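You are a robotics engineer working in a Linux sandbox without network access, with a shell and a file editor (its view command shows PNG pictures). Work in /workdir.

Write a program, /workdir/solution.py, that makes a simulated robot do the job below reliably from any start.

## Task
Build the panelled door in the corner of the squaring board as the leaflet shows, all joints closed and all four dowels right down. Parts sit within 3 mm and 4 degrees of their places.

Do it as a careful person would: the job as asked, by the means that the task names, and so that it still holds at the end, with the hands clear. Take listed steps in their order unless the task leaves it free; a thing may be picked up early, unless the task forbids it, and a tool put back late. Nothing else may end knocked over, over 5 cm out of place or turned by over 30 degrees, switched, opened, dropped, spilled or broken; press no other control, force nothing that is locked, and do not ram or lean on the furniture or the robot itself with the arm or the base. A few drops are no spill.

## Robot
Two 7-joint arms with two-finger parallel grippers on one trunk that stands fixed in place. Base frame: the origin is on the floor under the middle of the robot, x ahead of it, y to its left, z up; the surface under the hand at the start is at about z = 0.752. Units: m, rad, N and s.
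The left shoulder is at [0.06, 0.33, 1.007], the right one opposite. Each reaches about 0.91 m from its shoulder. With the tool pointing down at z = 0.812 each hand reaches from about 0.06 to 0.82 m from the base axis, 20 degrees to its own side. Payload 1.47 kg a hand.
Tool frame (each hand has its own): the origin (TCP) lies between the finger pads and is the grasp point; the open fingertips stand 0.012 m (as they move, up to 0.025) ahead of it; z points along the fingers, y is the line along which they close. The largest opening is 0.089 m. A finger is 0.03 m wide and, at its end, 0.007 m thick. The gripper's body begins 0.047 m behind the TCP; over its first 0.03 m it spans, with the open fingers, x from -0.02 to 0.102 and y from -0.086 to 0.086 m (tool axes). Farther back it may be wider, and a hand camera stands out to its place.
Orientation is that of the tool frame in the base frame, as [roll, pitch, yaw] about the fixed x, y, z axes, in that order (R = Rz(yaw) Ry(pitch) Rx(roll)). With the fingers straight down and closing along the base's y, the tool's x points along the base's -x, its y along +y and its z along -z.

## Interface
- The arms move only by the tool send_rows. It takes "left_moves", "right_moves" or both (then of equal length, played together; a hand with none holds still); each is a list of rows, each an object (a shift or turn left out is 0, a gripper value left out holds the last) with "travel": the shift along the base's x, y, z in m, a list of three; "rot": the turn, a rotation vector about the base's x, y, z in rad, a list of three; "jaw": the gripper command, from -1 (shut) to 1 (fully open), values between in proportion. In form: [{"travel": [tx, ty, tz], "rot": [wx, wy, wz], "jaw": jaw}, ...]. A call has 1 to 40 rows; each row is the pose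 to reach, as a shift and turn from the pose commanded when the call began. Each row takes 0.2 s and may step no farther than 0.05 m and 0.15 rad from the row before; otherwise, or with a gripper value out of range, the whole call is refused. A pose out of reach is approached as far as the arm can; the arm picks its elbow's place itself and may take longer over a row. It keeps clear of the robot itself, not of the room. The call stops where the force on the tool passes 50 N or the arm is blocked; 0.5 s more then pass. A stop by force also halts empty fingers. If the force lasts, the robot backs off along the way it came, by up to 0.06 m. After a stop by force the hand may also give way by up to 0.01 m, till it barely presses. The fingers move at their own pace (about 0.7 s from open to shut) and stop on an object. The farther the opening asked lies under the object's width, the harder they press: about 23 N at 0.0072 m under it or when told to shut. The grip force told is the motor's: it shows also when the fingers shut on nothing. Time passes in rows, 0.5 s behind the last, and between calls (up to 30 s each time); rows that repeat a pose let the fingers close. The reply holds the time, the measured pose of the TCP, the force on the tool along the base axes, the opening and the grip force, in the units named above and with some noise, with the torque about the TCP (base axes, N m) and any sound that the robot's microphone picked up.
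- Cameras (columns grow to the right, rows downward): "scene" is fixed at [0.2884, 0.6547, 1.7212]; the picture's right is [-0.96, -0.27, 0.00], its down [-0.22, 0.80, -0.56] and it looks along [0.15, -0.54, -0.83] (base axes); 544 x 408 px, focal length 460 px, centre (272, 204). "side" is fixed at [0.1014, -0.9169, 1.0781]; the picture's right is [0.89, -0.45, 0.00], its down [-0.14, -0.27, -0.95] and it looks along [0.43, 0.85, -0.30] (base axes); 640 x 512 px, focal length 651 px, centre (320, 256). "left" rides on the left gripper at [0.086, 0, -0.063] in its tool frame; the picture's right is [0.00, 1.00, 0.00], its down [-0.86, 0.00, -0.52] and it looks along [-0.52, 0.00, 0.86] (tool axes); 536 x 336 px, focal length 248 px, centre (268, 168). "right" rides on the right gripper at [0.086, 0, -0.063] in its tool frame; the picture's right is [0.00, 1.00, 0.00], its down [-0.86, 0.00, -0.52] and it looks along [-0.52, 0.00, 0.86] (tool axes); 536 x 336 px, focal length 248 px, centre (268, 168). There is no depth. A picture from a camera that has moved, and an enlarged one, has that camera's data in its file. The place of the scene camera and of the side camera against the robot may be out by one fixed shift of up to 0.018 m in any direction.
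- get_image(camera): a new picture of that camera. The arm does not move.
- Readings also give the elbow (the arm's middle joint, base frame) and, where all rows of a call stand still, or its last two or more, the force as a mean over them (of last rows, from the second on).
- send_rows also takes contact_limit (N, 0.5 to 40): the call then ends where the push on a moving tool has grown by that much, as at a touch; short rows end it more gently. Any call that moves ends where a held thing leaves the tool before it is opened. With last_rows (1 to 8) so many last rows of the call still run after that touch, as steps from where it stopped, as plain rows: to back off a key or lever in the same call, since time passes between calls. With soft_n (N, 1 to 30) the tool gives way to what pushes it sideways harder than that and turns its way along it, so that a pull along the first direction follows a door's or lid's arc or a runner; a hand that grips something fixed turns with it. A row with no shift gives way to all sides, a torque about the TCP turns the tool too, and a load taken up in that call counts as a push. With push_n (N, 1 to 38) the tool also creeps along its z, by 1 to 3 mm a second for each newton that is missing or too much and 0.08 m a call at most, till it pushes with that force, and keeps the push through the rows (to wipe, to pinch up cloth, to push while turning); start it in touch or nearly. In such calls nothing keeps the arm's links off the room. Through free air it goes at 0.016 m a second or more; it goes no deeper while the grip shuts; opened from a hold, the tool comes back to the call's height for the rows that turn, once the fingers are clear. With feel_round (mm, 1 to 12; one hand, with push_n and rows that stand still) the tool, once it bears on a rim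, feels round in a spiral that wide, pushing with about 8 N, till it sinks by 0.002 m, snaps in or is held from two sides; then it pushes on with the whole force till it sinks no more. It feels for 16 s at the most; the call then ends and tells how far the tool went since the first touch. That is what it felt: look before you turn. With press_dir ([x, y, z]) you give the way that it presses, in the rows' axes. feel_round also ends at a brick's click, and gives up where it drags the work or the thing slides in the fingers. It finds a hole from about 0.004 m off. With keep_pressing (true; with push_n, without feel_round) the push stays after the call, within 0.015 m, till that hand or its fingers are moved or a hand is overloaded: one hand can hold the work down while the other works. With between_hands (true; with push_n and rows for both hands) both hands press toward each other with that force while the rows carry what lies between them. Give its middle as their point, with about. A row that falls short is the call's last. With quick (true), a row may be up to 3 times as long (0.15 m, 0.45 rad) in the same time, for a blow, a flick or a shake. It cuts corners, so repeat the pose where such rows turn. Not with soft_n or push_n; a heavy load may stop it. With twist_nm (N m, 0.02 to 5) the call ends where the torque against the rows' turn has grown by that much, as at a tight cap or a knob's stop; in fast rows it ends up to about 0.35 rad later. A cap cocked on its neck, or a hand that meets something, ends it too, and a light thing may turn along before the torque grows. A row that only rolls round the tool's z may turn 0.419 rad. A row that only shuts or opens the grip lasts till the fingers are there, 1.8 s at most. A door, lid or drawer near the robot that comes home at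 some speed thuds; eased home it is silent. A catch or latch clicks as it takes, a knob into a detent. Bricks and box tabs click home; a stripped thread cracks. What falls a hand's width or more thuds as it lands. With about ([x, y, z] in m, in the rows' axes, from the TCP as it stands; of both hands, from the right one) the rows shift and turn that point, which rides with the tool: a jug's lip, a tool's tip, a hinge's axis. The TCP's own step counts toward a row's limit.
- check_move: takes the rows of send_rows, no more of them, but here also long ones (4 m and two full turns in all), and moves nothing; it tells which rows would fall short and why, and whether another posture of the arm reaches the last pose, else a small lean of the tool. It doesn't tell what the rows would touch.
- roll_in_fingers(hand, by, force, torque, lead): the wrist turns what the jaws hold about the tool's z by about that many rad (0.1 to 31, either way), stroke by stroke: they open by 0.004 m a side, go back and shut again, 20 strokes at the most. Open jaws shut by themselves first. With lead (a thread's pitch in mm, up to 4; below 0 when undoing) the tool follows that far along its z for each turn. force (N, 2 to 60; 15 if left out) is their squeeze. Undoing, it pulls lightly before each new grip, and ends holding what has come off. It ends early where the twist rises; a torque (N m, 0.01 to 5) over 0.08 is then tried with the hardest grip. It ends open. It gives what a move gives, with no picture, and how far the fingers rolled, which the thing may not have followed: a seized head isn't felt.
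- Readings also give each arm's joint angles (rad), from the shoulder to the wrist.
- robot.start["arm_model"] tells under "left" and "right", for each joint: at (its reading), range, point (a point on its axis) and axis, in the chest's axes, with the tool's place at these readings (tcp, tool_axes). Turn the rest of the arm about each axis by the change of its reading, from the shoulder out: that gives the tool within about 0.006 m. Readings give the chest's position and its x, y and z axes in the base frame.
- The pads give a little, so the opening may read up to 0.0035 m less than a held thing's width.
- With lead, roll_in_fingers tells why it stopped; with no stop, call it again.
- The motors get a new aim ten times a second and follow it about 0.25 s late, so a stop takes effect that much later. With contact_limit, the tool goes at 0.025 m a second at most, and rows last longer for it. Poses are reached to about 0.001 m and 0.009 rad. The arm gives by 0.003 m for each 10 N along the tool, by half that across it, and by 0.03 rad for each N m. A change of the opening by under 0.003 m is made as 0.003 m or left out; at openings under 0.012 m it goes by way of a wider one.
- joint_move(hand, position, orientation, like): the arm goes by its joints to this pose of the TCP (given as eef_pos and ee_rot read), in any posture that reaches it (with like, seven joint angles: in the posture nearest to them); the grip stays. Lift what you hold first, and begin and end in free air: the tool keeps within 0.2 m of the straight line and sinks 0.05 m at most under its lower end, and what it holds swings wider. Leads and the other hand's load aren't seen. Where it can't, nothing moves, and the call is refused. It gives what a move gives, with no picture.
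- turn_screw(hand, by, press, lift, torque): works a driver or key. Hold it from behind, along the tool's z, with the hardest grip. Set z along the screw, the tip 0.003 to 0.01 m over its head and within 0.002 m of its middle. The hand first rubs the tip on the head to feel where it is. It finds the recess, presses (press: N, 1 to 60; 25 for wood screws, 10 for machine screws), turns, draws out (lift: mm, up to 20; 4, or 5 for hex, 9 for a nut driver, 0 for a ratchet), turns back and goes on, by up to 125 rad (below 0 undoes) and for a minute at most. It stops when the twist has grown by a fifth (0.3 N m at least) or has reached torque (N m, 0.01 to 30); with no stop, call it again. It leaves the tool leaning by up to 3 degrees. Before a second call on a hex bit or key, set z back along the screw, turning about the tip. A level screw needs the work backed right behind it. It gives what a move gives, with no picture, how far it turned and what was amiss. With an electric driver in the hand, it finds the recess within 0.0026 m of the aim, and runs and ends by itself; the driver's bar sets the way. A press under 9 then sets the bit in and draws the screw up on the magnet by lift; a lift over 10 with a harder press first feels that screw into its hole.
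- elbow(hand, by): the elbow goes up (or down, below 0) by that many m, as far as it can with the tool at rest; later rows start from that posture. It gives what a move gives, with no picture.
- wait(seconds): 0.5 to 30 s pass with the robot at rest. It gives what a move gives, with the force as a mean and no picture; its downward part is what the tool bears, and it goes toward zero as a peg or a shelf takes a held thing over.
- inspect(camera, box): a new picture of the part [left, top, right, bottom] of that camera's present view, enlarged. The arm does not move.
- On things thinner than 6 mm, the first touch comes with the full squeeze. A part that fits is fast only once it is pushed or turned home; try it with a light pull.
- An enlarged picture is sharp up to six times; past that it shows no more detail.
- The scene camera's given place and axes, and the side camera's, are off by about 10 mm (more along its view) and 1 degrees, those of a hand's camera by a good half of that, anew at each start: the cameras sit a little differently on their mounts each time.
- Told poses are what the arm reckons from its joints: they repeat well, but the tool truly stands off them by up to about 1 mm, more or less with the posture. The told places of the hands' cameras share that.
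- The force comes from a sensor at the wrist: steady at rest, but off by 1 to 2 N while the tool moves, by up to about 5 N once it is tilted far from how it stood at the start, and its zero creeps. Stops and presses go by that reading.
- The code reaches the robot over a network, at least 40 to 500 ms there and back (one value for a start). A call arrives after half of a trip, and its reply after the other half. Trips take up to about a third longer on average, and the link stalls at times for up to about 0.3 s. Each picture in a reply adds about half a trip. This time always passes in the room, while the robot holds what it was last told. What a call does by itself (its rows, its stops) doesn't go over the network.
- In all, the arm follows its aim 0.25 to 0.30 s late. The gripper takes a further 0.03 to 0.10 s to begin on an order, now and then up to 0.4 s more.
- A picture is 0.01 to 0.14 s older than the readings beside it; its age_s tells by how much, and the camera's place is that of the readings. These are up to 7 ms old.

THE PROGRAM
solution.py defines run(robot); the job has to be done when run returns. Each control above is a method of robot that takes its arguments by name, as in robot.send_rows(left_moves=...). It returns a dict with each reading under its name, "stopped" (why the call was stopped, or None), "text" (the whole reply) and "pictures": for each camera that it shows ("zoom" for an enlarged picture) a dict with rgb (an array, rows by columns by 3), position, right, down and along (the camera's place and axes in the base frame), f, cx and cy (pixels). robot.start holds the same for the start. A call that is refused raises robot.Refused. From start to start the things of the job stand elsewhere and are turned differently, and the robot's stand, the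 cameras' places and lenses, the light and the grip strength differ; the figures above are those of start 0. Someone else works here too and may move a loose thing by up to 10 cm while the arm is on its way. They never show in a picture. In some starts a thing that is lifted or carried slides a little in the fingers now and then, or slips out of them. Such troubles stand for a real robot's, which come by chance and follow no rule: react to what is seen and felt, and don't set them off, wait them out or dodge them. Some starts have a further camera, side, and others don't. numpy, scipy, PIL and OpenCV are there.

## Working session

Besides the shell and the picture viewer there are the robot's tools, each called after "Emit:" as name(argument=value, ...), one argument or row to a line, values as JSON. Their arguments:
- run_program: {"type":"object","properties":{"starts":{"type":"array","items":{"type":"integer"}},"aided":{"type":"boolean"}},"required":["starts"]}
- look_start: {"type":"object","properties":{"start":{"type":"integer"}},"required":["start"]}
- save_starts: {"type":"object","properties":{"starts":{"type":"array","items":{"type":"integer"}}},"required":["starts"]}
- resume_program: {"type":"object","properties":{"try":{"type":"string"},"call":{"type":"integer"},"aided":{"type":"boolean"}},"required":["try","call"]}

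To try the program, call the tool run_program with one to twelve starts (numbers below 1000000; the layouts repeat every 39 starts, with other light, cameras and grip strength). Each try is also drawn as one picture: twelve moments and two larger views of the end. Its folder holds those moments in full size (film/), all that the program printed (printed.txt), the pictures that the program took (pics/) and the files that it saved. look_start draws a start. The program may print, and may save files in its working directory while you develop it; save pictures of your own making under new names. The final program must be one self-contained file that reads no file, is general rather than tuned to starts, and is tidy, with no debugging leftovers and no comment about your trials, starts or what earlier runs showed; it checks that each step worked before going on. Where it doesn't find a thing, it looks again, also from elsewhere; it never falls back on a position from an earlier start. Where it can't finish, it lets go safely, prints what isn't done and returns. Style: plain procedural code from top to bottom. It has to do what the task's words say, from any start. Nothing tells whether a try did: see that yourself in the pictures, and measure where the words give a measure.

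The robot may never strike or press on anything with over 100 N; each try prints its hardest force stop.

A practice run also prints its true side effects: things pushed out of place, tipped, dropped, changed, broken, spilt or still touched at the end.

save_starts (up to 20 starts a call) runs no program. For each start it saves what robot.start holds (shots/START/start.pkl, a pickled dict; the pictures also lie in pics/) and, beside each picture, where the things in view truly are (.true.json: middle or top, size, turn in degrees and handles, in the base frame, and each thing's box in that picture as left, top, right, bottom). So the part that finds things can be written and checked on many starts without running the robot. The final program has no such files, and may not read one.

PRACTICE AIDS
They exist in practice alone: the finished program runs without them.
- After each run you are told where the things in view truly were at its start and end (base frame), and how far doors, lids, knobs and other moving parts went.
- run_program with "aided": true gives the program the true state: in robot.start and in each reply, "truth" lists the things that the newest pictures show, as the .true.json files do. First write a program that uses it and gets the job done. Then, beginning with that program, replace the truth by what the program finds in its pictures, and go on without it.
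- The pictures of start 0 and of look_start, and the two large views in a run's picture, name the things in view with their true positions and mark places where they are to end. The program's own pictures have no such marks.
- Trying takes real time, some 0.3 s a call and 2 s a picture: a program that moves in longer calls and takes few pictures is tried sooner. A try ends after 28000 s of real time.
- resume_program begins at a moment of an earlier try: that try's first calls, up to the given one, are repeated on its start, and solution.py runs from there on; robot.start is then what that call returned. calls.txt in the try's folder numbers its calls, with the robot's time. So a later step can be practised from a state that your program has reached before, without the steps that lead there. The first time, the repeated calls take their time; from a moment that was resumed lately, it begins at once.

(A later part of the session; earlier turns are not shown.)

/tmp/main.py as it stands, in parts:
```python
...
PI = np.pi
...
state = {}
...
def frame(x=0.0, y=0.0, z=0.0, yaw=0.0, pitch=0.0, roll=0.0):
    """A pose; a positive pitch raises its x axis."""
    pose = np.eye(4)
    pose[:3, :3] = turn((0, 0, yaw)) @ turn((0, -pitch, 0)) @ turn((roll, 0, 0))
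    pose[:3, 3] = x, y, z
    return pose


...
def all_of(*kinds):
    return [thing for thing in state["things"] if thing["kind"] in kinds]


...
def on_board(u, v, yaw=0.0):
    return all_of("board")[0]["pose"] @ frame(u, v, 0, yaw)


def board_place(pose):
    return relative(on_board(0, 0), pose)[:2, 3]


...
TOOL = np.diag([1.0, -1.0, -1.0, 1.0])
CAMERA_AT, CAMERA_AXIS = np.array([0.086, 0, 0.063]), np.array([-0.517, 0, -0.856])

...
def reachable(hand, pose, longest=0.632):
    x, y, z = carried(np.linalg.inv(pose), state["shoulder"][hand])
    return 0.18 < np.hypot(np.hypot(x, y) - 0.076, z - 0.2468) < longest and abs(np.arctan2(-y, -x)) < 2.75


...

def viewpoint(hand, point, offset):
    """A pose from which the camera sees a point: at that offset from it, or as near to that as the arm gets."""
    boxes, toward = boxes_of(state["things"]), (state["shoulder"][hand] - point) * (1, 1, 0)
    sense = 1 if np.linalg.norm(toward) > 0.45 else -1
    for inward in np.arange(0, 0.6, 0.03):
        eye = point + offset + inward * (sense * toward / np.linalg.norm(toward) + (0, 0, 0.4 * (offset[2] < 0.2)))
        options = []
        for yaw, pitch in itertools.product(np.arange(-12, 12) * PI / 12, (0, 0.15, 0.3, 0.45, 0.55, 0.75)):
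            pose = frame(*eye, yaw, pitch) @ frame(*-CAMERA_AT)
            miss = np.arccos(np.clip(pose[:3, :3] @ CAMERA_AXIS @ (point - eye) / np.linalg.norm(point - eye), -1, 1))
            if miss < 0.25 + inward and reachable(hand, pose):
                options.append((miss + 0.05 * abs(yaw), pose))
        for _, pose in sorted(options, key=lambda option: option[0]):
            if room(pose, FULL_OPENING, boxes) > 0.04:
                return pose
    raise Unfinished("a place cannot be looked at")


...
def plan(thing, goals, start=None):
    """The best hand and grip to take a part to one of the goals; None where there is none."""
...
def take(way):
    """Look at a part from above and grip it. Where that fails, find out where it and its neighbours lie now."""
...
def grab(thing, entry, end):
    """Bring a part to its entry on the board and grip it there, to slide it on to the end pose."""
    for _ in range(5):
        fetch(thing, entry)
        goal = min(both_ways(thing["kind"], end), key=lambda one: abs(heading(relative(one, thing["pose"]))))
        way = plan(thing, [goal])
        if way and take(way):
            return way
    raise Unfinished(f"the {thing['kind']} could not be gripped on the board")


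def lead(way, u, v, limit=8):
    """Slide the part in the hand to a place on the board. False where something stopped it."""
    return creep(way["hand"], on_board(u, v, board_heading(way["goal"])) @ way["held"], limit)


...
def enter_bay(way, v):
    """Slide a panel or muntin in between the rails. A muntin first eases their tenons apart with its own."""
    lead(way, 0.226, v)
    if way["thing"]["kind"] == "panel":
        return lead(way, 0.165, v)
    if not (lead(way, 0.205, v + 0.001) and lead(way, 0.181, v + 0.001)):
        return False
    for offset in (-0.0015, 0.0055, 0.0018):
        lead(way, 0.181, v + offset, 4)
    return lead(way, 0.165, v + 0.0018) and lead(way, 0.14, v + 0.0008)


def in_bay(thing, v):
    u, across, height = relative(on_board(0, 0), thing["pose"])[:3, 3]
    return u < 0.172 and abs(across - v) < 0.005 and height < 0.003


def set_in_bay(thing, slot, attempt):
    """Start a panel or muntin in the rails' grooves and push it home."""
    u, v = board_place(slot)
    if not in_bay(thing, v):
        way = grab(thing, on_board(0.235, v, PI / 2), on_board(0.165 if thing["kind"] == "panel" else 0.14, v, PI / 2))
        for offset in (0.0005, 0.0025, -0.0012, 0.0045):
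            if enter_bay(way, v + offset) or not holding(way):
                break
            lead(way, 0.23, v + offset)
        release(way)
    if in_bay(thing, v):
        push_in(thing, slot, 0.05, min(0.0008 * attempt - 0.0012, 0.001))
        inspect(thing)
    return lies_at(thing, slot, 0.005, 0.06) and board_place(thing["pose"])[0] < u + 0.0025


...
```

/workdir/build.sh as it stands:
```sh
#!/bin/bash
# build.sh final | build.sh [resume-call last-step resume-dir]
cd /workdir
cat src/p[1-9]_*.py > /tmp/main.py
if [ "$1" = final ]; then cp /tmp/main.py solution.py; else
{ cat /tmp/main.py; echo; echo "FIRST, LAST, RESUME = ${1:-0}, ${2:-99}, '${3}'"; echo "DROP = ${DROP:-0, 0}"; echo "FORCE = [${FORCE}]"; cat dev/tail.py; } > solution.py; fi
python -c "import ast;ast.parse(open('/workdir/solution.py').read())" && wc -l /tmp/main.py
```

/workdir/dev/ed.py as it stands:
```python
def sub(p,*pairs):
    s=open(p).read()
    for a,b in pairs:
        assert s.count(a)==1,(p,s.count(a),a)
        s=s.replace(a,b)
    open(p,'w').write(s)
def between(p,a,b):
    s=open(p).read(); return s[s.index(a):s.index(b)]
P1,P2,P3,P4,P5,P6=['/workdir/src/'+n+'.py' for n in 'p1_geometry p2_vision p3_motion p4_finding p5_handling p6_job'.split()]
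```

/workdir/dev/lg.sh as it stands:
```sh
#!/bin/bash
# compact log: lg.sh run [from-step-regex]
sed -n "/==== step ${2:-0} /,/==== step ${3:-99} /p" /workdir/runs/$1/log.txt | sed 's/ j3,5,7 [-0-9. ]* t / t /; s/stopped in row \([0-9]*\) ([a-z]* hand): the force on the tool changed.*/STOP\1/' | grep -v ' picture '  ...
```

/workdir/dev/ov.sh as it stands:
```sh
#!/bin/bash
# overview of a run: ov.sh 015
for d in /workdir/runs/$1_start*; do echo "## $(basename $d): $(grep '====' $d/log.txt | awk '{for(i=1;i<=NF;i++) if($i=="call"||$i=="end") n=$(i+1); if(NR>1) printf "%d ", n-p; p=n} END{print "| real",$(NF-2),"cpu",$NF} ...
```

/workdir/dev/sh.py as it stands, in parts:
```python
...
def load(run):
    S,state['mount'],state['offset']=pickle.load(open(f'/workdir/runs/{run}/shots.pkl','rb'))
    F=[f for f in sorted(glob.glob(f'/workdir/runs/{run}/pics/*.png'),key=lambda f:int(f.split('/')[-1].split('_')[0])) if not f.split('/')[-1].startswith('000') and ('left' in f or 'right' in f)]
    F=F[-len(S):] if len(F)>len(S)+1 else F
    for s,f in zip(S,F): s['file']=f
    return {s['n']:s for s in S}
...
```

```bash
cd /workdir && dev/lg.sh 035_start147 10 | cut -c1-170 | tail -32; dev/ov.sh 035 130 6
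```

```text
==== step 10 the near right panel after call 439 real 821 cpu 65
>take right panel cost 0.3 shift 0 z 24.4 ypr [180.   0.   0.] open 72 from (503.7 -491.7 740.0 77.2) to B(235.0 207.5 0.0 90.0)
 #440 r J (504.8 -491.2 864.4 -102.7) F [-0.2, 0.4, -0.2] w 0.0888 0.0 t 686.8 
 #441 r 2 L (503.6 -491.4 864.2 -102.7) F [0.2, 0.6, -0.1] w 0.0888 0.1 t 688.7 
 confirm True panel (503.7 -490.9 740.0 77.0) moved 0.9 [0.87 0.61  nan] 0.78 truth-est(-0.8 -1.5 0.0 180 tilt 0)
 #444 r 2 L (504.2 -490.7 799.9 -103.2) F [0.4, 0.2, 0.4] w 0.072 0.1 t 691.2 
 #445 r 1 L5 (503.8 -491.0 764.4 -103.2) F [0.0, 0.4, -0.1] w 0.072 0.2 t 693.3 
 #446 r 1 L (503.8 -491.0 764.6 -103.2) F [0.0, 0.4, 0.4] w 0.058 22.6 t 694.4 
<take True
>carry 
 #447 r 1 L (503.6 -490.8 789.1 -103.2) F [0.1, 0.4, 0.1] w 0.058 22.4 t 695.3 
 #448 r 29 L B(234.8 207.1 44.8 -90.2) F [0.1, 0.2, -0.6] w 0.058 22.8 t 702.0 
 #449 r 1 L3 B(235.0 207.8 24.3 -90.3) F [0.2, 0.6, 0.1] w 0.058 22.3 t 703.9 STOP1
 #450 r 1 L B(235.0 207.9 24.2 -90.3) F [0.0, 0.3, -0.3] w 0.068 0.1 t 705.0 
 #451 r 2 L B(234.9 207.0 73.7 -90.2) F [-0.1, 0.4, -0.4] w 0.068 0.1 t 706.0 
 #452 r 2 L B(235.4 206.7 123.8 -90.2) F [0.3, 0.4, -0.4] w 0.0888 0.1 t 707.1 
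 confirm True panel B(234.8 208.1 0.0 89.4) moved 0.2 [0.84 0.77  nan] 0.82 truth-est(-0.6 -0.4 0.0 180 tilt 0)
#455 r J (495.0 -375.3 941.4 44.8) F [-0.2, -0.2, -0.2] w 0.0888 0.1 t 716.9 
#456 r J (330.9 -519.6 1007.2 0.1) F [0.3, 0.4, -0.1] w 0.0888 0.0 t 719.2 
#457 r 2 L (329.7 -520.4 1006.8 0.1) F [0.0, 0.2, -0.1] w 0.0888 0.0 t 721.1 
==== end 457 real 866 cpu 73
## 035_start101: 59 40 47 42 35 40 44 48 45 41 66 56 80 18 19 17 26 | real 1295 cpu 73
 s10 confirm False panel (277.7 -515.4 740.0 126.5) moved 4.3 [0.09 0.01 nan] 0.19 truth-est(-46.9 65.4 0.0 10 tilt 0)
 s10 <find_again ('(252.5 -591.2 740.0 135.8)', 'tilt 0', 'truth-est(-0.9 0.3 0.0 0 tilt 0)')
 s10 <take False
## 035_start147: 59 41 45 44 32 43 42 46 45 40 18 | real 866 cpu 73
Stopped: the panel could not be gripped on the board. Not done: the near right panel, the second stile, the near right dowel, the far right dowel, the near left dowel, the far left dowel.
## 035_start186: 59 41 57 36 68 32 52 42 46 45 40 40 62 80 57 25 18 25 | real 1469 cpu 96
 s3 #212 l 25 L (546.1 483.9 801.9 -105.5) F [-0.4, -0.4, 0.6] w 0.0308 0.0 t 332.0 stopped in row 1 (left hand): the held thing l
 s3 <find_again ('(549.7 477.6 740.0 75.7)', 'tilt 0', 'truth-est(-1.5 -0.7 0.0 0 tilt 0)')
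 s13 #714 l 18 L (608.0 257.5 851.2 5.2) F [-0.7, 0.0, 0.5] w 0.0 21.8 t 1071.8 stopped in row 9 (left hand): the held thing left 
## 035_start225: 60 41 45 44 32 43 67 46 45 40 40 86 80 23 19 19 25 | real 1316 cpu 93
 s6 #279 r 16 L B(268.2 324.3 39.6 -149.1) F [0.2, -0.3, -0.1] w 0.0488 0.2 t 420.9 stopped in row 7 (right hand): the held thing 
 s6 confirm False panel B(277.7 328.7 -12.0 23.6) moved 1.2 [0.26 0.1 nan] 0.62 truth-est(-35.7 33.1 0.0 176 tilt 0)
 s6 <find_again ('(565.6 -248.4 740.0 20.0)', 'tilt 0', 'truth-est(-0.8 -0.3 0.0 0 tilt 0)')
 s11 #517 l 15 L B(71.7 -26.6 69.2 -162.0) F [-0.4, -0.1, 0.6] w 0.0304 0.1 t 751.8 stopped in row 4 (left hand): the held thing l
 s11 confirm False stile B(68.4 -26.9 -12.0 -163.0) moved 1.2 [0.09 0. 0.33] 0.22 truth-est(47.1 39.4 0.0 -16 tilt 0)
 s11 <find_again ('(762.2 174.1 740.0 1.5)', 'tilt 0', 'truth-est(-0.2 -0.1 0.0 -0 tilt 0)')
## 035_start60: 59 41 45 45 32 40 40 45 46 63 39 62 76 21 19 17 25 | real 1466 cpu 85
 s9 #405 r 27 L (573.3 -276.7 792.8 -82.9) F [-0.3, 0.7, 0.6] w 0.0488 0.1 t 746.2 stopped in row 1 (right hand): the held thing l
 s9 confirm False panel (573.0 -276.4 740.0 100.8) moved 0.5 [0.43 0.29 nan] 1.16 truth-est(6.9 7.8 0.0 -180 tilt 0)
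 s9 <find_again ('(564.9 -270.6 740.0 101.3)', 'tilt 0', 'truth-est(-0.2 0.9 0.0 180 tilt 0)')
## 035_start62: 59 41 47 41 35 40 44 48 45 41 41 59 80 18 19 17 26 | real 1256 cpu 68
## 035_start64: 60 45 42 41 35 43 39 53 49 40 39 64 77 17 17 17 29 | real 1379 cpu 71
## 035_start70: 59 40 44 75 32 39 39 46 46 39 39 62 77 22 20 17 29 | real 1347 cpu 102
 s2 !! REFUSED joint_move it found no way there; nothing moved
 s2 #105 l 29 L (162.2 409.2 1019.5 132.6) F [0.0, 0.2, -0.3] w 0.0888 0.1 t 223.3 left hand out of reach, approached as far as th
 s3 confirm False end rail (425.2 520.2 740.0 112.9) moved 5.3 [0.19 0.03 0.04] 0.43 truth-est(-90.3 2.6 0.0 0 tilt 0)
 s3 <find_again ('(460.5 436.2 740.0 112.7)', 'tilt 0', 'truth-est(0.8 2.4 0.0 0 tilt 0)')
 s3 <take False
```

```bash
cd /workdir && grep -A3 '^<push' runs/035_start147/log.txt | grep -E 'confirm (True|False) (muntin|panel)' | cut -c1-110; python - <<'EOF'
import pickle
exec(open('/tmp/main.py').read())
s,_=pickle.load(open('runs/035_start147/state439.pkl','rb')); state.update(s); state['active']='right'
t=[t for t in all_of('panel') if not t.get('set')][0]; t['pose']=on_board(.2348,.2081,np.radians(89.4))
for u in (.165,.166,.167,.168,.170):
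    w=plan(t,[on_board(u,.2075,PI/2)]); print(u, w and round(w['cost'],2))
print([np.round(board_place(m['pose'])*1e3,1) for m in all_of('muntin')])
EOF
dev/lg.sh 035_start70 2 3 | head -16 | cut -c1-230; dev/lg.sh 035_start186 13 14 | grep -E "left the|find_dowel|take_dowel|thud|press" | cut -c1-170
```

```text
confirm True panel B(63.4 82.6 0.0 90.0) moved 1.2 [0.95 0.94  nan] 0.53 truth-est(-1.5 0.9 0.0 -180 tilt 0)
confirm True panel B(64.8 208.0 0.0 90.4) moved 0.5 [0.8 1.  nan] 0.49 truth-est(-0.8 0.6 0.0 180 tilt 0)
confirm True muntin B(102.4 84.2 0.0 89.8) moved 0.5 [0.91  nan  nan] 0.72 truth-est(-1.0 1.0 0.0 0 tilt 0)
confirm True muntin B(102.6 208.2 0.0 89.7) moved 0.1 [0.84  nan  nan] 0.68 truth-est(0.0 0.4 0.0 0 tilt 0)
confirm True panel B(140.6 83.4 0.0 89.8) moved 0.6 [0.91 1.    nan] 0.47 truth-est(-1.1 1.2 0.0 0 tilt 0)
0.165 None
0.166 1.35
0.167 0.85
0.168 0.35
0.17 0.28
[array([102.6, 208.2]), array([102.4,  84.2])]
==== step 2 the left rail after call 101 real 331 cpu 69
#102 r J (536.4 -341.4 966.7 0.2) F [0.0, -0.5, -0.6] w 0.0888 0.0 t 213.9 
#103 r J (330.7 -520.0 1007.3 0.1) F [-0.2, -0.4, -0.1] w 0.0888 0.0 t 215.5 
#104 r 2 L (330.6 -519.6 1007.3 0.1) F [0.1, -0.3, -0.5] w 0.0888 0.0 t 217.4 
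!! REFUSED joint_move it found no way there; nothing moved
#105 l 29 L (162.2 409.2 1019.5 132.6) F [0.0, 0.2, -0.3] w 0.0888 0.1 t 223.3  left hand out of reach, approached as far as the arm can: row 21 (row 21: the arm would meet the rob
confirm True end rail (535.3 471.3 740.0 99.6) moved 0.5 [1. 1. 1.] 0.97 truth-est(1.1 2.1 0.0 0 tilt 0)
groove 1 -0.019 truth-est(1.1 2.1 0.0 0 tilt 0)
#108 l J (581.0 470.1 856.7 15.1) F [0.0, 0.2, -0.2] w 0.0888 0.1 t 227.7 
#109 l 2 L (580.6 470.6 856.7 15.1) F [-0.1, 0.1, -0.1] w 0.0888 0.1 t 228.8 
confirm True end rail (535.6 471.4 740.0 99.4) moved 0.4 [1. 1. 1.] 1.0 truth-est(1.0 2.5 0.0 1 tilt 0)
groove -1 0.377 truth-est(1.0 2.5 0.0 1 tilt 0)
>take left end rail cost 0.2 shift 0 z 27.1 ypr [0. 0. 0.] open 54 from (535.6 471.4 740.0 99.4) to B(150.0 45.0 0.0 180.0)
 #112 l J (535.8 471.2 867.8 99.5) F [0.0, 0.1, -0.7] w 0.0888 0.0 t 232.9 
 #113 l 2 L (535.5 470.7 866.7 99.4) F [0.2, 0.2, -0.3] w 0.0888 0.1 t 234.0 
 confirm True end rail (535.5 471.7 740.0 99.5) moved 0.3 [1. 1. 1.] 1.0 truth-est(0.7 2.4 0.0 1 tilt 0)
>take_dowel left dowel cost 1.6 shift 6 z 55.5 ypr [-135.  -20.    0.] open 26 from (656.6 390.8 746.0 162.3) to B(25.0 20.0 6.0 -60.0)
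<take_dowel True
 #714 l 18 L (608.0 257.5 851.2 5.2) F [-0.7, 0.0, 0.5] w 0.0 21.8 t 1071.8 stopped in row 9 (left hand): the held thing left the tool; the commanded pose is now the meas
 >find_dowel (656.5 390.9 746.0 162.3) [0.657 0.391]
 <find_dowel (606.0 294.0 765.0 0.0) mid [0.606 0.294 0.765] axis [0. 0. 1.] truth-est [ 1. -2.  0.] yaw -124.0 tilt 0
>take_dowel right dowel cost 2.0 shift -9 z 53.7 ypr [ 45. -30.  -0.] open 26 from (606.0 294.0 740.0 0.0) to B(25.0 270.0 6.0 150.0)
<take_dowel True
>press_down 
<press_down True
```

```bash
cd /workdir && cat > /tmp/e.py <<'EOF'
exec(open('/workdir/dev/ed.py').read())
sub(P5,
('''        way = plan(thing, [goal])
        if way and take(way):
''','''        ways = (plan(thing, [frame(*short * on_board(0, 0)[:3, 0]) @ goal]) for short in (0, 0.005, 0.015))
        way = next(filter(None, ways), None)
        if way and take(way):
'''))
sub(P6,
('''        return lead(way, 0.165, v)
''','''        return lead(way, 0.168, v)
'''),
('''    return u < 0.172 and abs''','''    return u < 0.175 and abs'''),
('''on_board(0.165 if thing["kind"] == "panel" else 0.14, v, PI / 2))''','''on_board(0.168 if thing["kind"] == "panel" else 0.14, v, PI / 2))'''))
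EOF
python /tmp/e.py && ./build.sh final && cat > /tmp/vp.py <<'EOF'
import sys
src=open('/tmp/main.py').read()
import numpy as np
rng=np.random.default_rng(0)
cases=[(rng.uniform(.33,.8),rng.uniform(.0,.6),rng.uniform(-np.pi,np.pi),k) for k in range(240)]
for name,new in (('old','miss < 0.25 + inward and reachable(hand, pose)'),('2x','miss < min(0.25 + 2 * inward, 0.45 + inward) and reachable(hand, pose)'),('step','miss < 0.25 + inward + 0.1 * (inward > 0) and reachable(hand, pose)')):
    G={}; exec(src.replace('miss < 0.25 + inward and reachable(hand, pose)',new),G)
    G['state'].update(things=[{'kind':'holder','pose':G['frame'](.7,-.6,.74)}],shoulder={'left':np.array([.06,.33,1.007])})
    R=[];M=[];D=[]
    for x,y,a,k in cases:
        off=np.array([.13*np.cos(a),.13*np.sin(a),.17]) if k%3 else np.array([(0,.15,.28),(0,-.15,.28),(.04,0,.28),(0,.15,.38)][k//3%4])
        p=np.array([x,y,.75]); v=G['viewpoint']('left',p,off); eye=G['carried'](v,G['CAMERA_AT'])
        R.append(G['polar']('left',v)[0]); D.append(np.linalg.norm(eye-p-off)); M.append(np.arccos(v[:3,:3]@G['CAMERA_AXIS']@(p-eye)/np.linalg.norm(p-eye)))
    R,M,D=map(np.array,(R,M,D)); print(name,'radius',np.round(np.sort(R)[:8],2),'drift',np.round(np.sort(D)[-8:],2),(D>.001).sum(),'miss',np.round(np.sort(M)[-5:],2))
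EOF
python /tmp/vp.py
```

```text
1615 /tmp/main.py
old radius [0.04 0.04 0.05 0.05 0.05 0.06 0.06 0.06] drift [0.42 0.45 0.45 0.48 0.55 0.58 0.58 0.61] 32 miss [0.58 0.6  0.63 0.66 0.71]
2x radius [0.25 0.27 0.28 0.28 0.28 0.28 0.28 0.29] drift [0.13 0.13 0.13 0.13 0.16 0.16 0.16 0.16] 32 miss [0.47 0.52 0.53 0.54 0.54]
step radius [0.18 0.25 0.27 0.28 0.28 0.28 0.28 0.28] drift [0.03 0.03 0.06 0.06 0.26 0.26 0.26 0.29] 32 miss [0.37 0.58 0.58 0.58 0.61]
```

```bash
cd /workdir && python - <<'EOF'
s=open('/tmp/vp.py').read()
a=s.index("for name,new in"); b=s.index("\n",a)
s=s[:a]+"for name,new in [(r,'miss < %s and reachable(hand, pose)'%r) for r in ('0.25 + inward + min(3 * inward, 0.2)','0.25 + np.sqrt(inward) * 0.75','min(0.25 + 4 * inward, 0.45 + inward)')]:"+s[b:]
exec(s)
EOF
```

```text
0.25 + inward + min(3 * inward, 0.2) radius [0.25 0.27 0.28 0.28 0.28 0.28 0.28 0.3 ] drift [0.03 0.03 0.06 0.06 0.06 0.06 0.06 0.06] 32 miss [0.37 0.44 0.45 0.45 0.46]
0.25 + np.sqrt(inward) * 0.75 radius [0.25 0.27 0.28 0.28 0.28 0.28 0.28 0.3 ] drift [0.03 0.03 0.06 0.06 0.1  0.13 0.13 0.13] 32 miss [0.37 0.47 0.5  0.51 0.51]
min(0.25 + 4 * inward, 0.45 + inward) radius [0.25 0.27 0.28 0.28 0.28 0.28 0.28 0.3 ] drift [0.03 0.03 0.06 0.06 0.06 0.06 0.06 0.06] 32 miss [0.37 0.44 0.45 0.45 0.46]
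```

```bash
cd /workdir && cat > /tmp/vp2.py <<'EOF'
import numpy as np, itertools
src=open('/tmp/main.py').read()
def mk(r):
    G={}; exec(src.replace('miss < 0.25 + inward and',f'miss < {r} and'),G); return G
A,B=mk('0.25 + inward'),mk('min(0.25 + 4 * inward, 0.45 + inward)')
def ev(G,hand,p,off):
    v=G['viewpoint'](hand,np.array(p),np.array(off)); eye=G['carried'](v,G['CAMERA_AT']); d=v[:3,:3].T@(p-eye)
    down=np.array([-.856,0,.517]); return np.round([np.linalg.norm(eye-p-off),np.arctan2(d[1],d@G['CAMERA_AXIS']),np.arctan2(d@down,d@G['CAMERA_AXIS'])],2)
n=0
for X,Y in itertools.product((.547,.697,.797),(-.055,.095,.195)):
    for G in (A,B): G['state'].update(things=[{'kind':'board','pose':G['frame'](X,Y,.752,np.pi)},{'kind':'leaflet','pose':G['frame'](X+.136,Y-.2,.74)}],shoulder={'left':np.array([.06,.33,1.007]),'right':np.array([.06,-.33,1.007])})
    ob=lambda u,v:np.array([X-u,Y-v,.752])
    for hand in ('left','right'):
        for name,p,offs in (('board',ob(.14,.14),((0,-.155,.26),(.13,0,.23),(0,.155,.26))),('insp',ob(.02,.145),[(.04,0,.22)]),('rev',ob(.101,.145),[(.04,0,.27),(.14,0,.26),(-.04,-.16,.26),(-.04,.16,.26)])):
            for off in offs:
                a,b=ev(A,hand,p,off),ev(B,hand,p,off); n+=1
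                if np.abs(a-b).max()>.02: print(X,Y,hand,name,off,a,b)
print(n)
EOF
python /tmp/vp2.py
```

```text
0.697 -0.055 left rev (0.14, 0, 0.26) [ 0.06 -0.24  0.07] [ 0.03 -0.19  0.3 ]
0.697 -0.055 left rev (-0.04, -0.16, 0.26) [0.09 0.26 0.19] [0.06 0.29 0.18]
0.797 -0.055 left board (0, -0.155, 0.26) [ 0.12  0.27 -0.13] [0.06 0.35 0.2 ]
0.797 -0.055 left board (0.13, 0, 0.23) [ 0.09 -0.25  0.17] [ 0.06 -0.25  0.21]
0.797 -0.055 left rev (0.14, 0, 0.26) [ 0.09 -0.34  0.04] [ 0.09 -0.28  0.21]
0.797 -0.055 left rev (-0.04, -0.16, 0.26) [ 0.15  0.22 -0.33] [ 0.09  0.44 -0.09]
0.797 -0.055 left rev (-0.04, 0.16, 0.26) [ 0.09 -0.14  0.2 ] [ 0.06 -0.41  0.03]
0.797 0.095 left rev (0.14, 0, 0.26) [ 0.06 -0.11  0.08] [ 0.03 -0.16  0.3 ]
0.797 0.095 left rev (-0.04, -0.16, 0.26) [0.09 0.28 0.1 ] [0.03 0.34 0.05]
0.797 0.195 right rev (0.14, 0, 0.26) [0.06 0.11 0.08] [0.03 0.16 0.3 ]
0.797 0.195 right rev (-0.04, 0.16, 0.26) [ 0.09 -0.28  0.1 ] [ 0.03 -0.34  0.05]
144
```

```bash
cd /workdir && python - <<'EOF'
exec(open('/workdir/dev/ed.py').read())
sub(P3,('miss < 0.25 + inward and','miss < min(0.25 + 4 * inward, 0.45 + inward) and'))
EOF
./build.sh final && awk 'length>120' solution.py | wc -l; python - <<'EOF'
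# margins of the slides: how much nearer may the part ahead lie before there is no plan for the full slide
import pickle
exec(open('/tmp/main.py').read())
s,_=pickle.load(open('/workdir/runs/035_start147/state439.pkl','rb')); state.update(s); state['active']='right'
t=[t for t in all_of('panel') if not t.get('set')][0]; t['pose']=on_board(.2348,.2081,np.radians(89.4))
m=[m for m in all_of('muntin') if board_place(m['pose'])[1]>.15][0]
for u in (.101,.1025,.1035,.105,.108):
    m['pose']=on_board(u,.2082,PI/2)
    print(u,[(lambda w: w and round(w['cost'],2))(plan(t,[frame(*short * on_board(0, 0)[:3, 0]) @ on_board(.168,.2075,PI/2)])) for short in (0,.005,.015)])
EOF
./build.sh
```

```text
1615 /tmp/main.py
0
0.101 [np.float64(0.28), np.float64(0.28), np.float64(0.27)]
0.1025 [np.float64(0.28), np.float64(0.28), np.float64(0.27)]
0.1035 [np.float64(0.78), np.float64(0.28), np.float64(0.27)]
0.105 [np.float64(1.53), np.float64(0.28), np.float64(0.27)]
0.108 [None, np.float64(0.53), np.float64(0.27)]
1615 /tmp/main.py
```

Emit:
run_program(
  starts=[147,70,264,59,63,65],
  aided=true,
)

```text
start 147: the program ran to its end; ended at 1135 s after 728 calls; force stops 0; side effects: none; picture: runs/036_start147/film.png
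truly, at the start (base frame, m): door stile middle [0.762, 0.177, 0.75], turned 0.0 degrees; end rail middle [0.585, 0.314, 0.75], turned -90.0 degrees; short muntin middle [0.808, -0.25, 0.75], turned -168.0 degrees; raised panel middle [0.661, -0.278, 0.75], turned -5.0 degrees; raised panel middle [0.51, -0.313, 0.75], turned 37.0 degrees; door stile middle [0.627, 0.238, 0.75], turned 1.0 degrees; end rail middle [0.544, 0.475, 0.75], turned -15.0 degrees; short muntin middle [0.654, -0.5, 0.75], turned -141.0 degrees; raised panel middle [0.625, -0.378, 0.75], turned 92.0 degrees; raised panel middle [0.505, -0.492, 0.75], turned -103.0 degrees; lock rail middle [0.767, -0.427, 0.75], turned -160.0 degrees; walnut dowel middle [0.67, 0.43, 0.771], turned -108.0 degrees; walnut dowel middle [0.711, 0.417, 0.771], turned -108.0 degrees; walnut dowel middle [0.656, 0.388, 0.771], turned -108.0 degrees; walnut dowel middle [0.698, 0.375, 0.771], turned -108.0 degrees; peg holder middle [0.684, 0.403, 0.752], turned -108.0 degrees
truly, at the end (base frame, m): door stile middle [0.615, -0.049, 0.762], turned 90.0 degrees; end rail middle [0.696, 0.075, 0.762], turned -90.0 degrees; short muntin middle [0.694, 0.013, 0.762], turned -90.0 degrees; raised panel middle [0.732, -0.113, 0.762], turned 90.0 degrees; raised panel middle [0.733, 0.012, 0.762], turned 90.0 degrees; door stile middle [0.776, -0.05, 0.762], turned -90.0 degrees; end rail middle [0.695, -0.174, 0.762], turned 90.0 degrees; short muntin middle [0.694, -0.112, 0.762], turned -90.0 degrees; raised panel middle [0.657, 0.012, 0.762], turned -90.0 degrees; raised panel middle [0.657, -0.112, 0.762], turned 90.0 degrees; lock rail middle [0.695, -0.05, 0.762], turned -90.0 degrees; walnut dowel middle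 [0.771, 0.075, 0.777], turned -150.0 degrees; walnut dowel middle [0.62, 0.075, 0.777], turned -153.0 degrees; walnut dowel middle [0.771, -0.175, 0.777], turned 152.0 degrees; walnut dowel middle [0.619, -0.174, 0.777], turned -180.0 degrees

start 70: the program ran to its end; ended at 1154 s after 721 calls; force stops 0; side effects: none; picture: runs/036_start70/film.png
truly, at the start (base frame, m): door stile middle [0.541, 0.218, 0.75], turned 4.0 degrees; end rail middle [0.427, 0.519, 0.75], turned 23.0 degrees; short muntin middle [0.731, -0.262, 0.75], turned -20.0 degrees; raised panel middle [0.503, -0.239, 0.75], turned -84.0 degrees; raised panel middle [0.41, -0.253, 0.75], turned -98.0 degrees; door stile middle [0.563, 0.306, 0.75], turned 2.0 degrees; end rail middle [0.533, 0.472, 0.75], turned 10.0 degrees; short muntin middle [0.6, -0.373, 0.75], turned -93.0 degrees; raised panel middle [0.519, -0.395, 0.75], turned -101.0 degrees; raised panel middle [0.403, -0.43, 0.75], turned -64.0 degrees; lock rail middle [0.692, -0.448, 0.75], turned 161.0 degrees; walnut dowel middle [0.651, 0.427, 0.771], turned -90.0 degrees; walnut dowel middle [0.695, 0.428, 0.771], turned -90.0 degrees; walnut dowel middle [0.652, 0.383, 0.771], turned -90.0 degrees; walnut dowel middle [0.696, 0.384, 0.771], turned -90.0 degrees; peg holder middle [0.674, 0.405, 0.752], turned -90.0 degrees
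truly, at the end (base frame, m): door stile middle [0.676, 0.0, 0.762], turned -90.0 degrees; end rail middle [0.595, -0.124, 0.762], turned 90.0 degrees; short muntin middle [0.597, 0.063, 0.762], turned 90.0 degrees; raised panel middle [0.634, 0.062, 0.762], turned -90.0 degrees; raised panel middle [0.634, -0.062, 0.762], turned 90.0 degrees; door stile middle [0.515, 0.001, 0.762], turned 90.0 degrees; end rail middle [0.595, 0.125, 0.762], turned -90.0 degrees; short muntin middle [0.596, -0.062, 0.762], turned 90.0 degrees; raised panel middle [0.558, 0.062, 0.762], turned -90.0 degrees; raised panel middle [0.558, -0.062, 0.762], turned 90.0 degrees; lock rail middle [0.595, 0.0, 0.762], turned 90.0 degrees; walnut dowel middle [0.52, 0.125, 0.777], turned -119.0 degrees; walnut dowel middle [0.671, 0.125, 0.777], turned -117.0 degrees; walnut dowel middle [0.519, -0.125, 0.777], turned -117.0 degrees; walnut dowel middle [0.671, -0.125, 0.777], turned -117.0 degrees; peg holder middle [0.672, 0.405, 0.752], turned -90.0 degrees

start 264: the program ran to its end; ended at 1188 s after 737 calls; force stops 0; side effects: none; picture: runs/036_start264/film.png
truly, at the start (base frame, m): door stile middle [0.762, 0.177, 0.75], turned 0.0 degrees; end rail middle [0.585, 0.314, 0.75], turned -90.0 degrees; short muntin middle [0.808, -0.25, 0.75], turned -168.0 degrees; raised panel middle [0.661, -0.278, 0.75], turned -5.0 degrees; raised panel middle [0.51, -0.313, 0.75], turned 37.0 degrees; door stile middle [0.627, 0.238, 0.75], turned 1.0 degrees; end rail middle [0.544, 0.475, 0.75], turned -15.0 degrees; short muntin middle [0.654, -0.5, 0.75], turned -141.0 degrees; raised panel middle [0.625, -0.378, 0.75], turned 92.0 degrees; raised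 panel middle [0.505, -0.492, 0.75], turned -103.0 degrees; lock rail middle [0.767, -0.427, 0.75], turned -160.0 degrees; walnut dowel middle [0.67, 0.43, 0.771], turned -108.0 degrees; walnut dowel middle [0.711, 0.417, 0.771], turned -108.0 degrees; walnut dowel middle [0.656, 0.388, 0.771], turned -108.0 degrees; walnut dowel middle [0.698, 0.375, 0.771], turned -108.0 degrees
truly, at the end (base frame, m): door stile middle [0.615, -0.05, 0.762], turned 90.0 degrees; end rail middle [0.696, 0.075, 0.762], turned -90.0 degrees; short muntin middle [0.695, 0.013, 0.762], turned -90.0 degrees; raised panel middle [0.734, -0.112, 0.762], turned 90.0 degrees; raised panel middle [0.733, 0.012, 0.762], turned 90.0 degrees; door stile middle [0.776, -0.05, 0.762], turned -90.0 degrees; end rail middle [0.695, -0.174, 0.762], turned 90.0 degrees; short muntin middle [0.695, -0.112, 0.762], turned -90.0 degrees; raised panel middle [0.657, 0.012, 0.762], turned -90.0 degrees; raised panel middle [0.657, -0.112, 0.762], turned 90.0 degrees; lock rail middle [0.695, -0.05, 0.762], turned -90.0 degrees; walnut dowel middle [0.771, 0.075, 0.777], turned -155.0 degrees; walnut dowel middle [0.619, 0.076, 0.777], turned -153.0 degrees; walnut dowel middle [0.771, -0.175, 0.777], turned 169.0 degrees; walnut dowel middle [0.619, -0.174, 0.777], turned -177.0 degrees

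start 59: the program ran to its end; ended at 1178 s after 692 calls; force stops 0; side effects: none; picture: runs/036_start59/film.png
truly, at the start (base frame, m): door stile middle [0.517, 0.159, 0.75], turned 3.0 degrees; end rail middle [0.475, 0.308, 0.75], turned -93.0 degrees; short muntin middle [0.589, -0.546, 0.75], turned 178.0 degrees; raised panel middle [0.551, -0.306, 0.75], turned 94.0 degrees; raised panel middle [0.439, -0.302, 0.75], turned -76.0 degrees; door stile middle [0.605, 0.233, 0.75], turned -2.0 degrees; end rail middle [0.461, 0.479, 0.75], turned 60.0 degrees; short muntin middle [0.679, -0.271, 0.75], turned 155.0 degrees; raised panel middle [0.547, -0.423, 0.75], turned -84.0 degrees; raised panel middle [0.404, -0.47, 0.75], turned -171.0 degrees; lock rail middle [0.769, -0.431, 0.75], turned -173.0 degrees; walnut dowel middle [0.634, 0.382, 0.771], turned -88.0 degrees; walnut dowel middle [0.678, 0.383, 0.771], turned -88.0 degrees; walnut dowel middle [0.636, 0.338, 0.771], turned -88.0 degrees; walnut dowel middle [0.68, 0.339, 0.771], turned -88.0 degrees; peg holder middle [0.657, 0.36, 0.752], turned -88.0 degrees
truly, at the end (base frame, m): door stile middle [0.515, -0.05, 0.762], turned 90.0 degrees; end rail middle [0.596, 0.075, 0.762], turned -90.0 degrees; short muntin middle [0.595, -0.112, 0.762], turned -90.0 degrees; raised panel middle [0.632, -0.113, 0.762], turned -90.0 degrees; raised panel middle [0.631, 0.013, 0.762], turned 90.0 degrees; door stile middle [0.676, -0.05, 0.762], turned -90.0 degrees; end rail middle [0.595, -0.174, 0.762], turned 90.0 degrees; short muntin middle [0.594, 0.013, 0.762], turned -90.0 degrees; raised panel middle [0.557, 0.012, 0.762], turned 90.0 degrees; raised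 panel middle [0.557, -0.112, 0.762], turned -90.0 degrees; lock rail middle [0.595, -0.049, 0.762], turned -90.0 degrees; walnut dowel middle [0.519, 0.076, 0.777], turned -117.0 degrees; walnut dowel middle [0.671, 0.076, 0.777], turned -118.0 degrees; walnut dowel middle [0.519, -0.175, 0.777], turned -150.0 degrees; walnut dowel middle [0.671, -0.175, 0.777], turned -117.0 degrees; peg holder middle [0.655, 0.36, 0.752], turned -87.0 degrees

start 63: the program ran to its end; ended at 1128 s after 720 calls; force stops 0; side effects: none; picture: runs/036_start63/film.png
truly, at the start (base frame, m): door stile middle [0.55, 0.22, 0.75], turned 0.0 degrees; end rail middle [0.48, 0.364, 0.75], turned -96.0 degrees; short muntin middle [0.644, -0.269, 0.75], turned 22.0 degrees; raised panel middle [0.49, -0.283, 0.75], turned -158.0 degrees; raised panel middle [0.413, -0.186, 0.75], turned 2.0 degrees; door stile middle [0.581, 0.29, 0.75], turned -2.0 degrees; end rail middle [0.49, 0.525, 0.75], turned 39.0 degrees; short muntin middle [0.588, -0.375, 0.75], turned -101.0 degrees; raised panel middle [0.488, -0.422, 0.75], turned 108.0 degrees; raised panel middle [0.402, -0.407, 0.75], turned 91.0 degrees; lock rail middle [0.733, -0.353, 0.75], turned -100.0 degrees; walnut dowel middle [0.704, 0.454, 0.771], turned -102.0 degrees; walnut dowel middle [0.747, 0.445, 0.771], turned -102.0 degrees; walnut dowel middle [0.694, 0.411, 0.771], turned -102.0 degrees; walnut dowel middle [0.737, 0.402, 0.771], turned -102.0 degrees
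truly, at the end (base frame, m): door stile middle [0.676, 0.0, 0.762], turned -90.0 degrees; end rail middle [0.596, 0.125, 0.762], turned -90.0 degrees; short muntin middle [0.596, 0.063, 0.762], turned 90.0 degrees; raised panel middle [0.633, 0.063, 0.762], turned -90.0 degrees; raised panel middle [0.557, -0.062, 0.762], turned 90.0 degrees; door stile middle [0.515, 0.001, 0.762], turned 90.0 degrees; end rail middle [0.595, -0.124, 0.762], turned 90.0 degrees; short muntin middle [0.596, -0.062, 0.762], turned -90.0 degrees; raised panel middle [0.634, -0.062, 0.762], turned -90.0 degrees; raised panel middle [0.558, 0.063, 0.762], turned -90.0 degrees; lock rail middle [0.595, 0.0, 0.762], turned -90.0 degrees; walnut dowel middle [0.52, 0.125, 0.777], turned -150.0 degrees; walnut dowel middle [0.671, 0.125, 0.777], turned -151.0 degrees; walnut dowel middle [0.52, -0.125, 0.777], turned -118.0 degrees; walnut dowel middle [0.671, -0.125, 0.777], turned -117.0 degrees

start 65: the program ran to its end; ended at 1111 s after 697 calls; force stops 0; side effects: none; picture: runs/036_start65/film.png
truly, at the start (base frame, m): door stile middle [0.604, 0.173, 0.75], turned -2.0 degrees; end rail middle [0.529, 0.322, 0.75], turned -91.0 degrees; short muntin middle [0.635, -0.504, 0.75], turned 177.0 degrees; raised panel middle [0.623, -0.289, 0.75], turned -91.0 degrees; raised panel middle [0.471, -0.308, 0.75], turned 83.0 degrees; door stile middle [0.586, 0.249, 0.75], turned -4.0 degrees; end rail middle [0.519, 0.47, 0.75], turned 130.0 degrees; short muntin middle [0.823, -0.282, 0.75], turned 100.0 degrees; raised panel middle [0.586, -0.417, 0.75], turned -153.0 degrees; raised panel middle [0.509, -0.539, 0.75], turned 95.0 degrees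; lock rail middle [0.713, -0.314, 0.75], turned 14.0 degrees; walnut dowel middle [0.666, 0.4, 0.771], turned -65.0 degrees; walnut dowel middle [0.706, 0.419, 0.771], turned -65.0 degrees; walnut dowel middle [0.685, 0.36, 0.771], turned -65.0 degrees; walnut dowel middle [0.725, 0.379, 0.771], turned -65.0 degrees
truly, at the end (base frame, m): door stile middle [0.726, -0.05, 0.762], turned -90.0 degrees; end rail middle [0.645, 0.075, 0.762], turned -90.0 degrees; short muntin middle [0.645, 0.013, 0.762], turned -90.0 degrees; raised panel middle [0.682, -0.112, 0.762], turned -90.0 degrees; raised panel middle [0.682, 0.012, 0.762], turned 90.0 degrees; door stile middle [0.565, -0.049, 0.762], turned 90.0 degrees; end rail middle [0.645, -0.174, 0.762], turned 90.0 degrees; short muntin middle [0.644, -0.112, 0.762], turned -90.0 degrees; raised panel middle [0.607, 0.012, 0.762], turned -90.0 degrees; raised panel middle [0.607, -0.112, 0.762], turned -90.0 degrees; lock rail middle [0.645, -0.049, 0.762], turned 90.0 degrees; walnut dowel middle [0.721, -0.175, 0.777], turned -116.0 degrees; walnut dowel middle [0.721, 0.075, 0.777], turned -118.0 degrees; walnut dowel middle [0.569, -0.175, 0.777], turned -90.0 degrees; walnut dowel middle [0.569, 0.076, 0.777], turned -117.0 degrees
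```

```bash
cd /workdir && cat build.sh && ls src dev && grep -n "0.0008\*attempt\|0.0008 \* attempt\|0.0025" src/*.py
```

```text
#!/bin/bash
# build.sh final | build.sh [resume-call last-step resume-dir]
cd /workdir
cat src/p[1-9]_*.py > /tmp/main.py
if [ "$1" = final ]; then cp /tmp/main.py solution.py; else
{ cat /tmp/main.py; echo; echo "FIRST, LAST, RESUME = ${1:-0}, ${2:-99}, '${3}'"; echo "DROP = ${DROP:-0, 0}"; echo "FORCE = [${FORCE}]"; cat dev/tail.py; } > solution.py; fi
python -c "import ast;ast.parse(open('/workdir/solution.py').read())" && wc -l /tmp/main.py
dev:
ba0.pkl
ba0.py
base0.py
base1.py
cal.pkl
cb.py
conv.py
dl.sh
door.py
dt.py
ed.py
fa.py
fb.py
fd.py
fit0.py
layouts.pkl
lg.sh
m0.py
mont.py
objs.pkl
ok.py
ortho.py
ov.sh
pt.py
reach.py
sh.py
slide.py
src_019
src_026
src_031pre
src_032
t1.py
tail.py
v015.py
v026.py
v032.py
vt.py
vt1.py
vt2.py
vt3.py

src:
p1_geometry.py
p2_vision.py
p3_motion.py
p4_finding.py
p5_handling.py
p6_job.py
src/p2_vision.py:52:    keep = in_view(picture, points + 0.0025 * outward - 0.0003 * pose[:3, 2], blockers)
src/p6_job.py:15:    return lies_at(stile, slot, 0.0025, 0.02)
src/p6_job.py:59:        for offset in (0.0005, 0.0025, -0.0012, 0.0045):
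src/p6_job.py:65:        push_in(thing, slot, 0.05, min(0.0008 * attempt - 0.0012, 0.001))
src/p6_job.py:67:    return lies_at(thing, slot, 0.005, 0.06) and board_place(thing["pose"])[0] < u + 0.0025
src/p6_job.py:77:    entry, lane = on_board(0.24, 0.145, -PI / 2), 0.145 + (0.0005, 0.002, -0.001, 0.0035, -0.0025)[attempt % 5]
src/p6_job.py:174:        shift = frame(*turn((0, 0, heading(goal))) @ (0.0025 * x, 0.0025 * y, 0))
src/p6_job.py:207:    return -0.004 < proud < 0.0025
```

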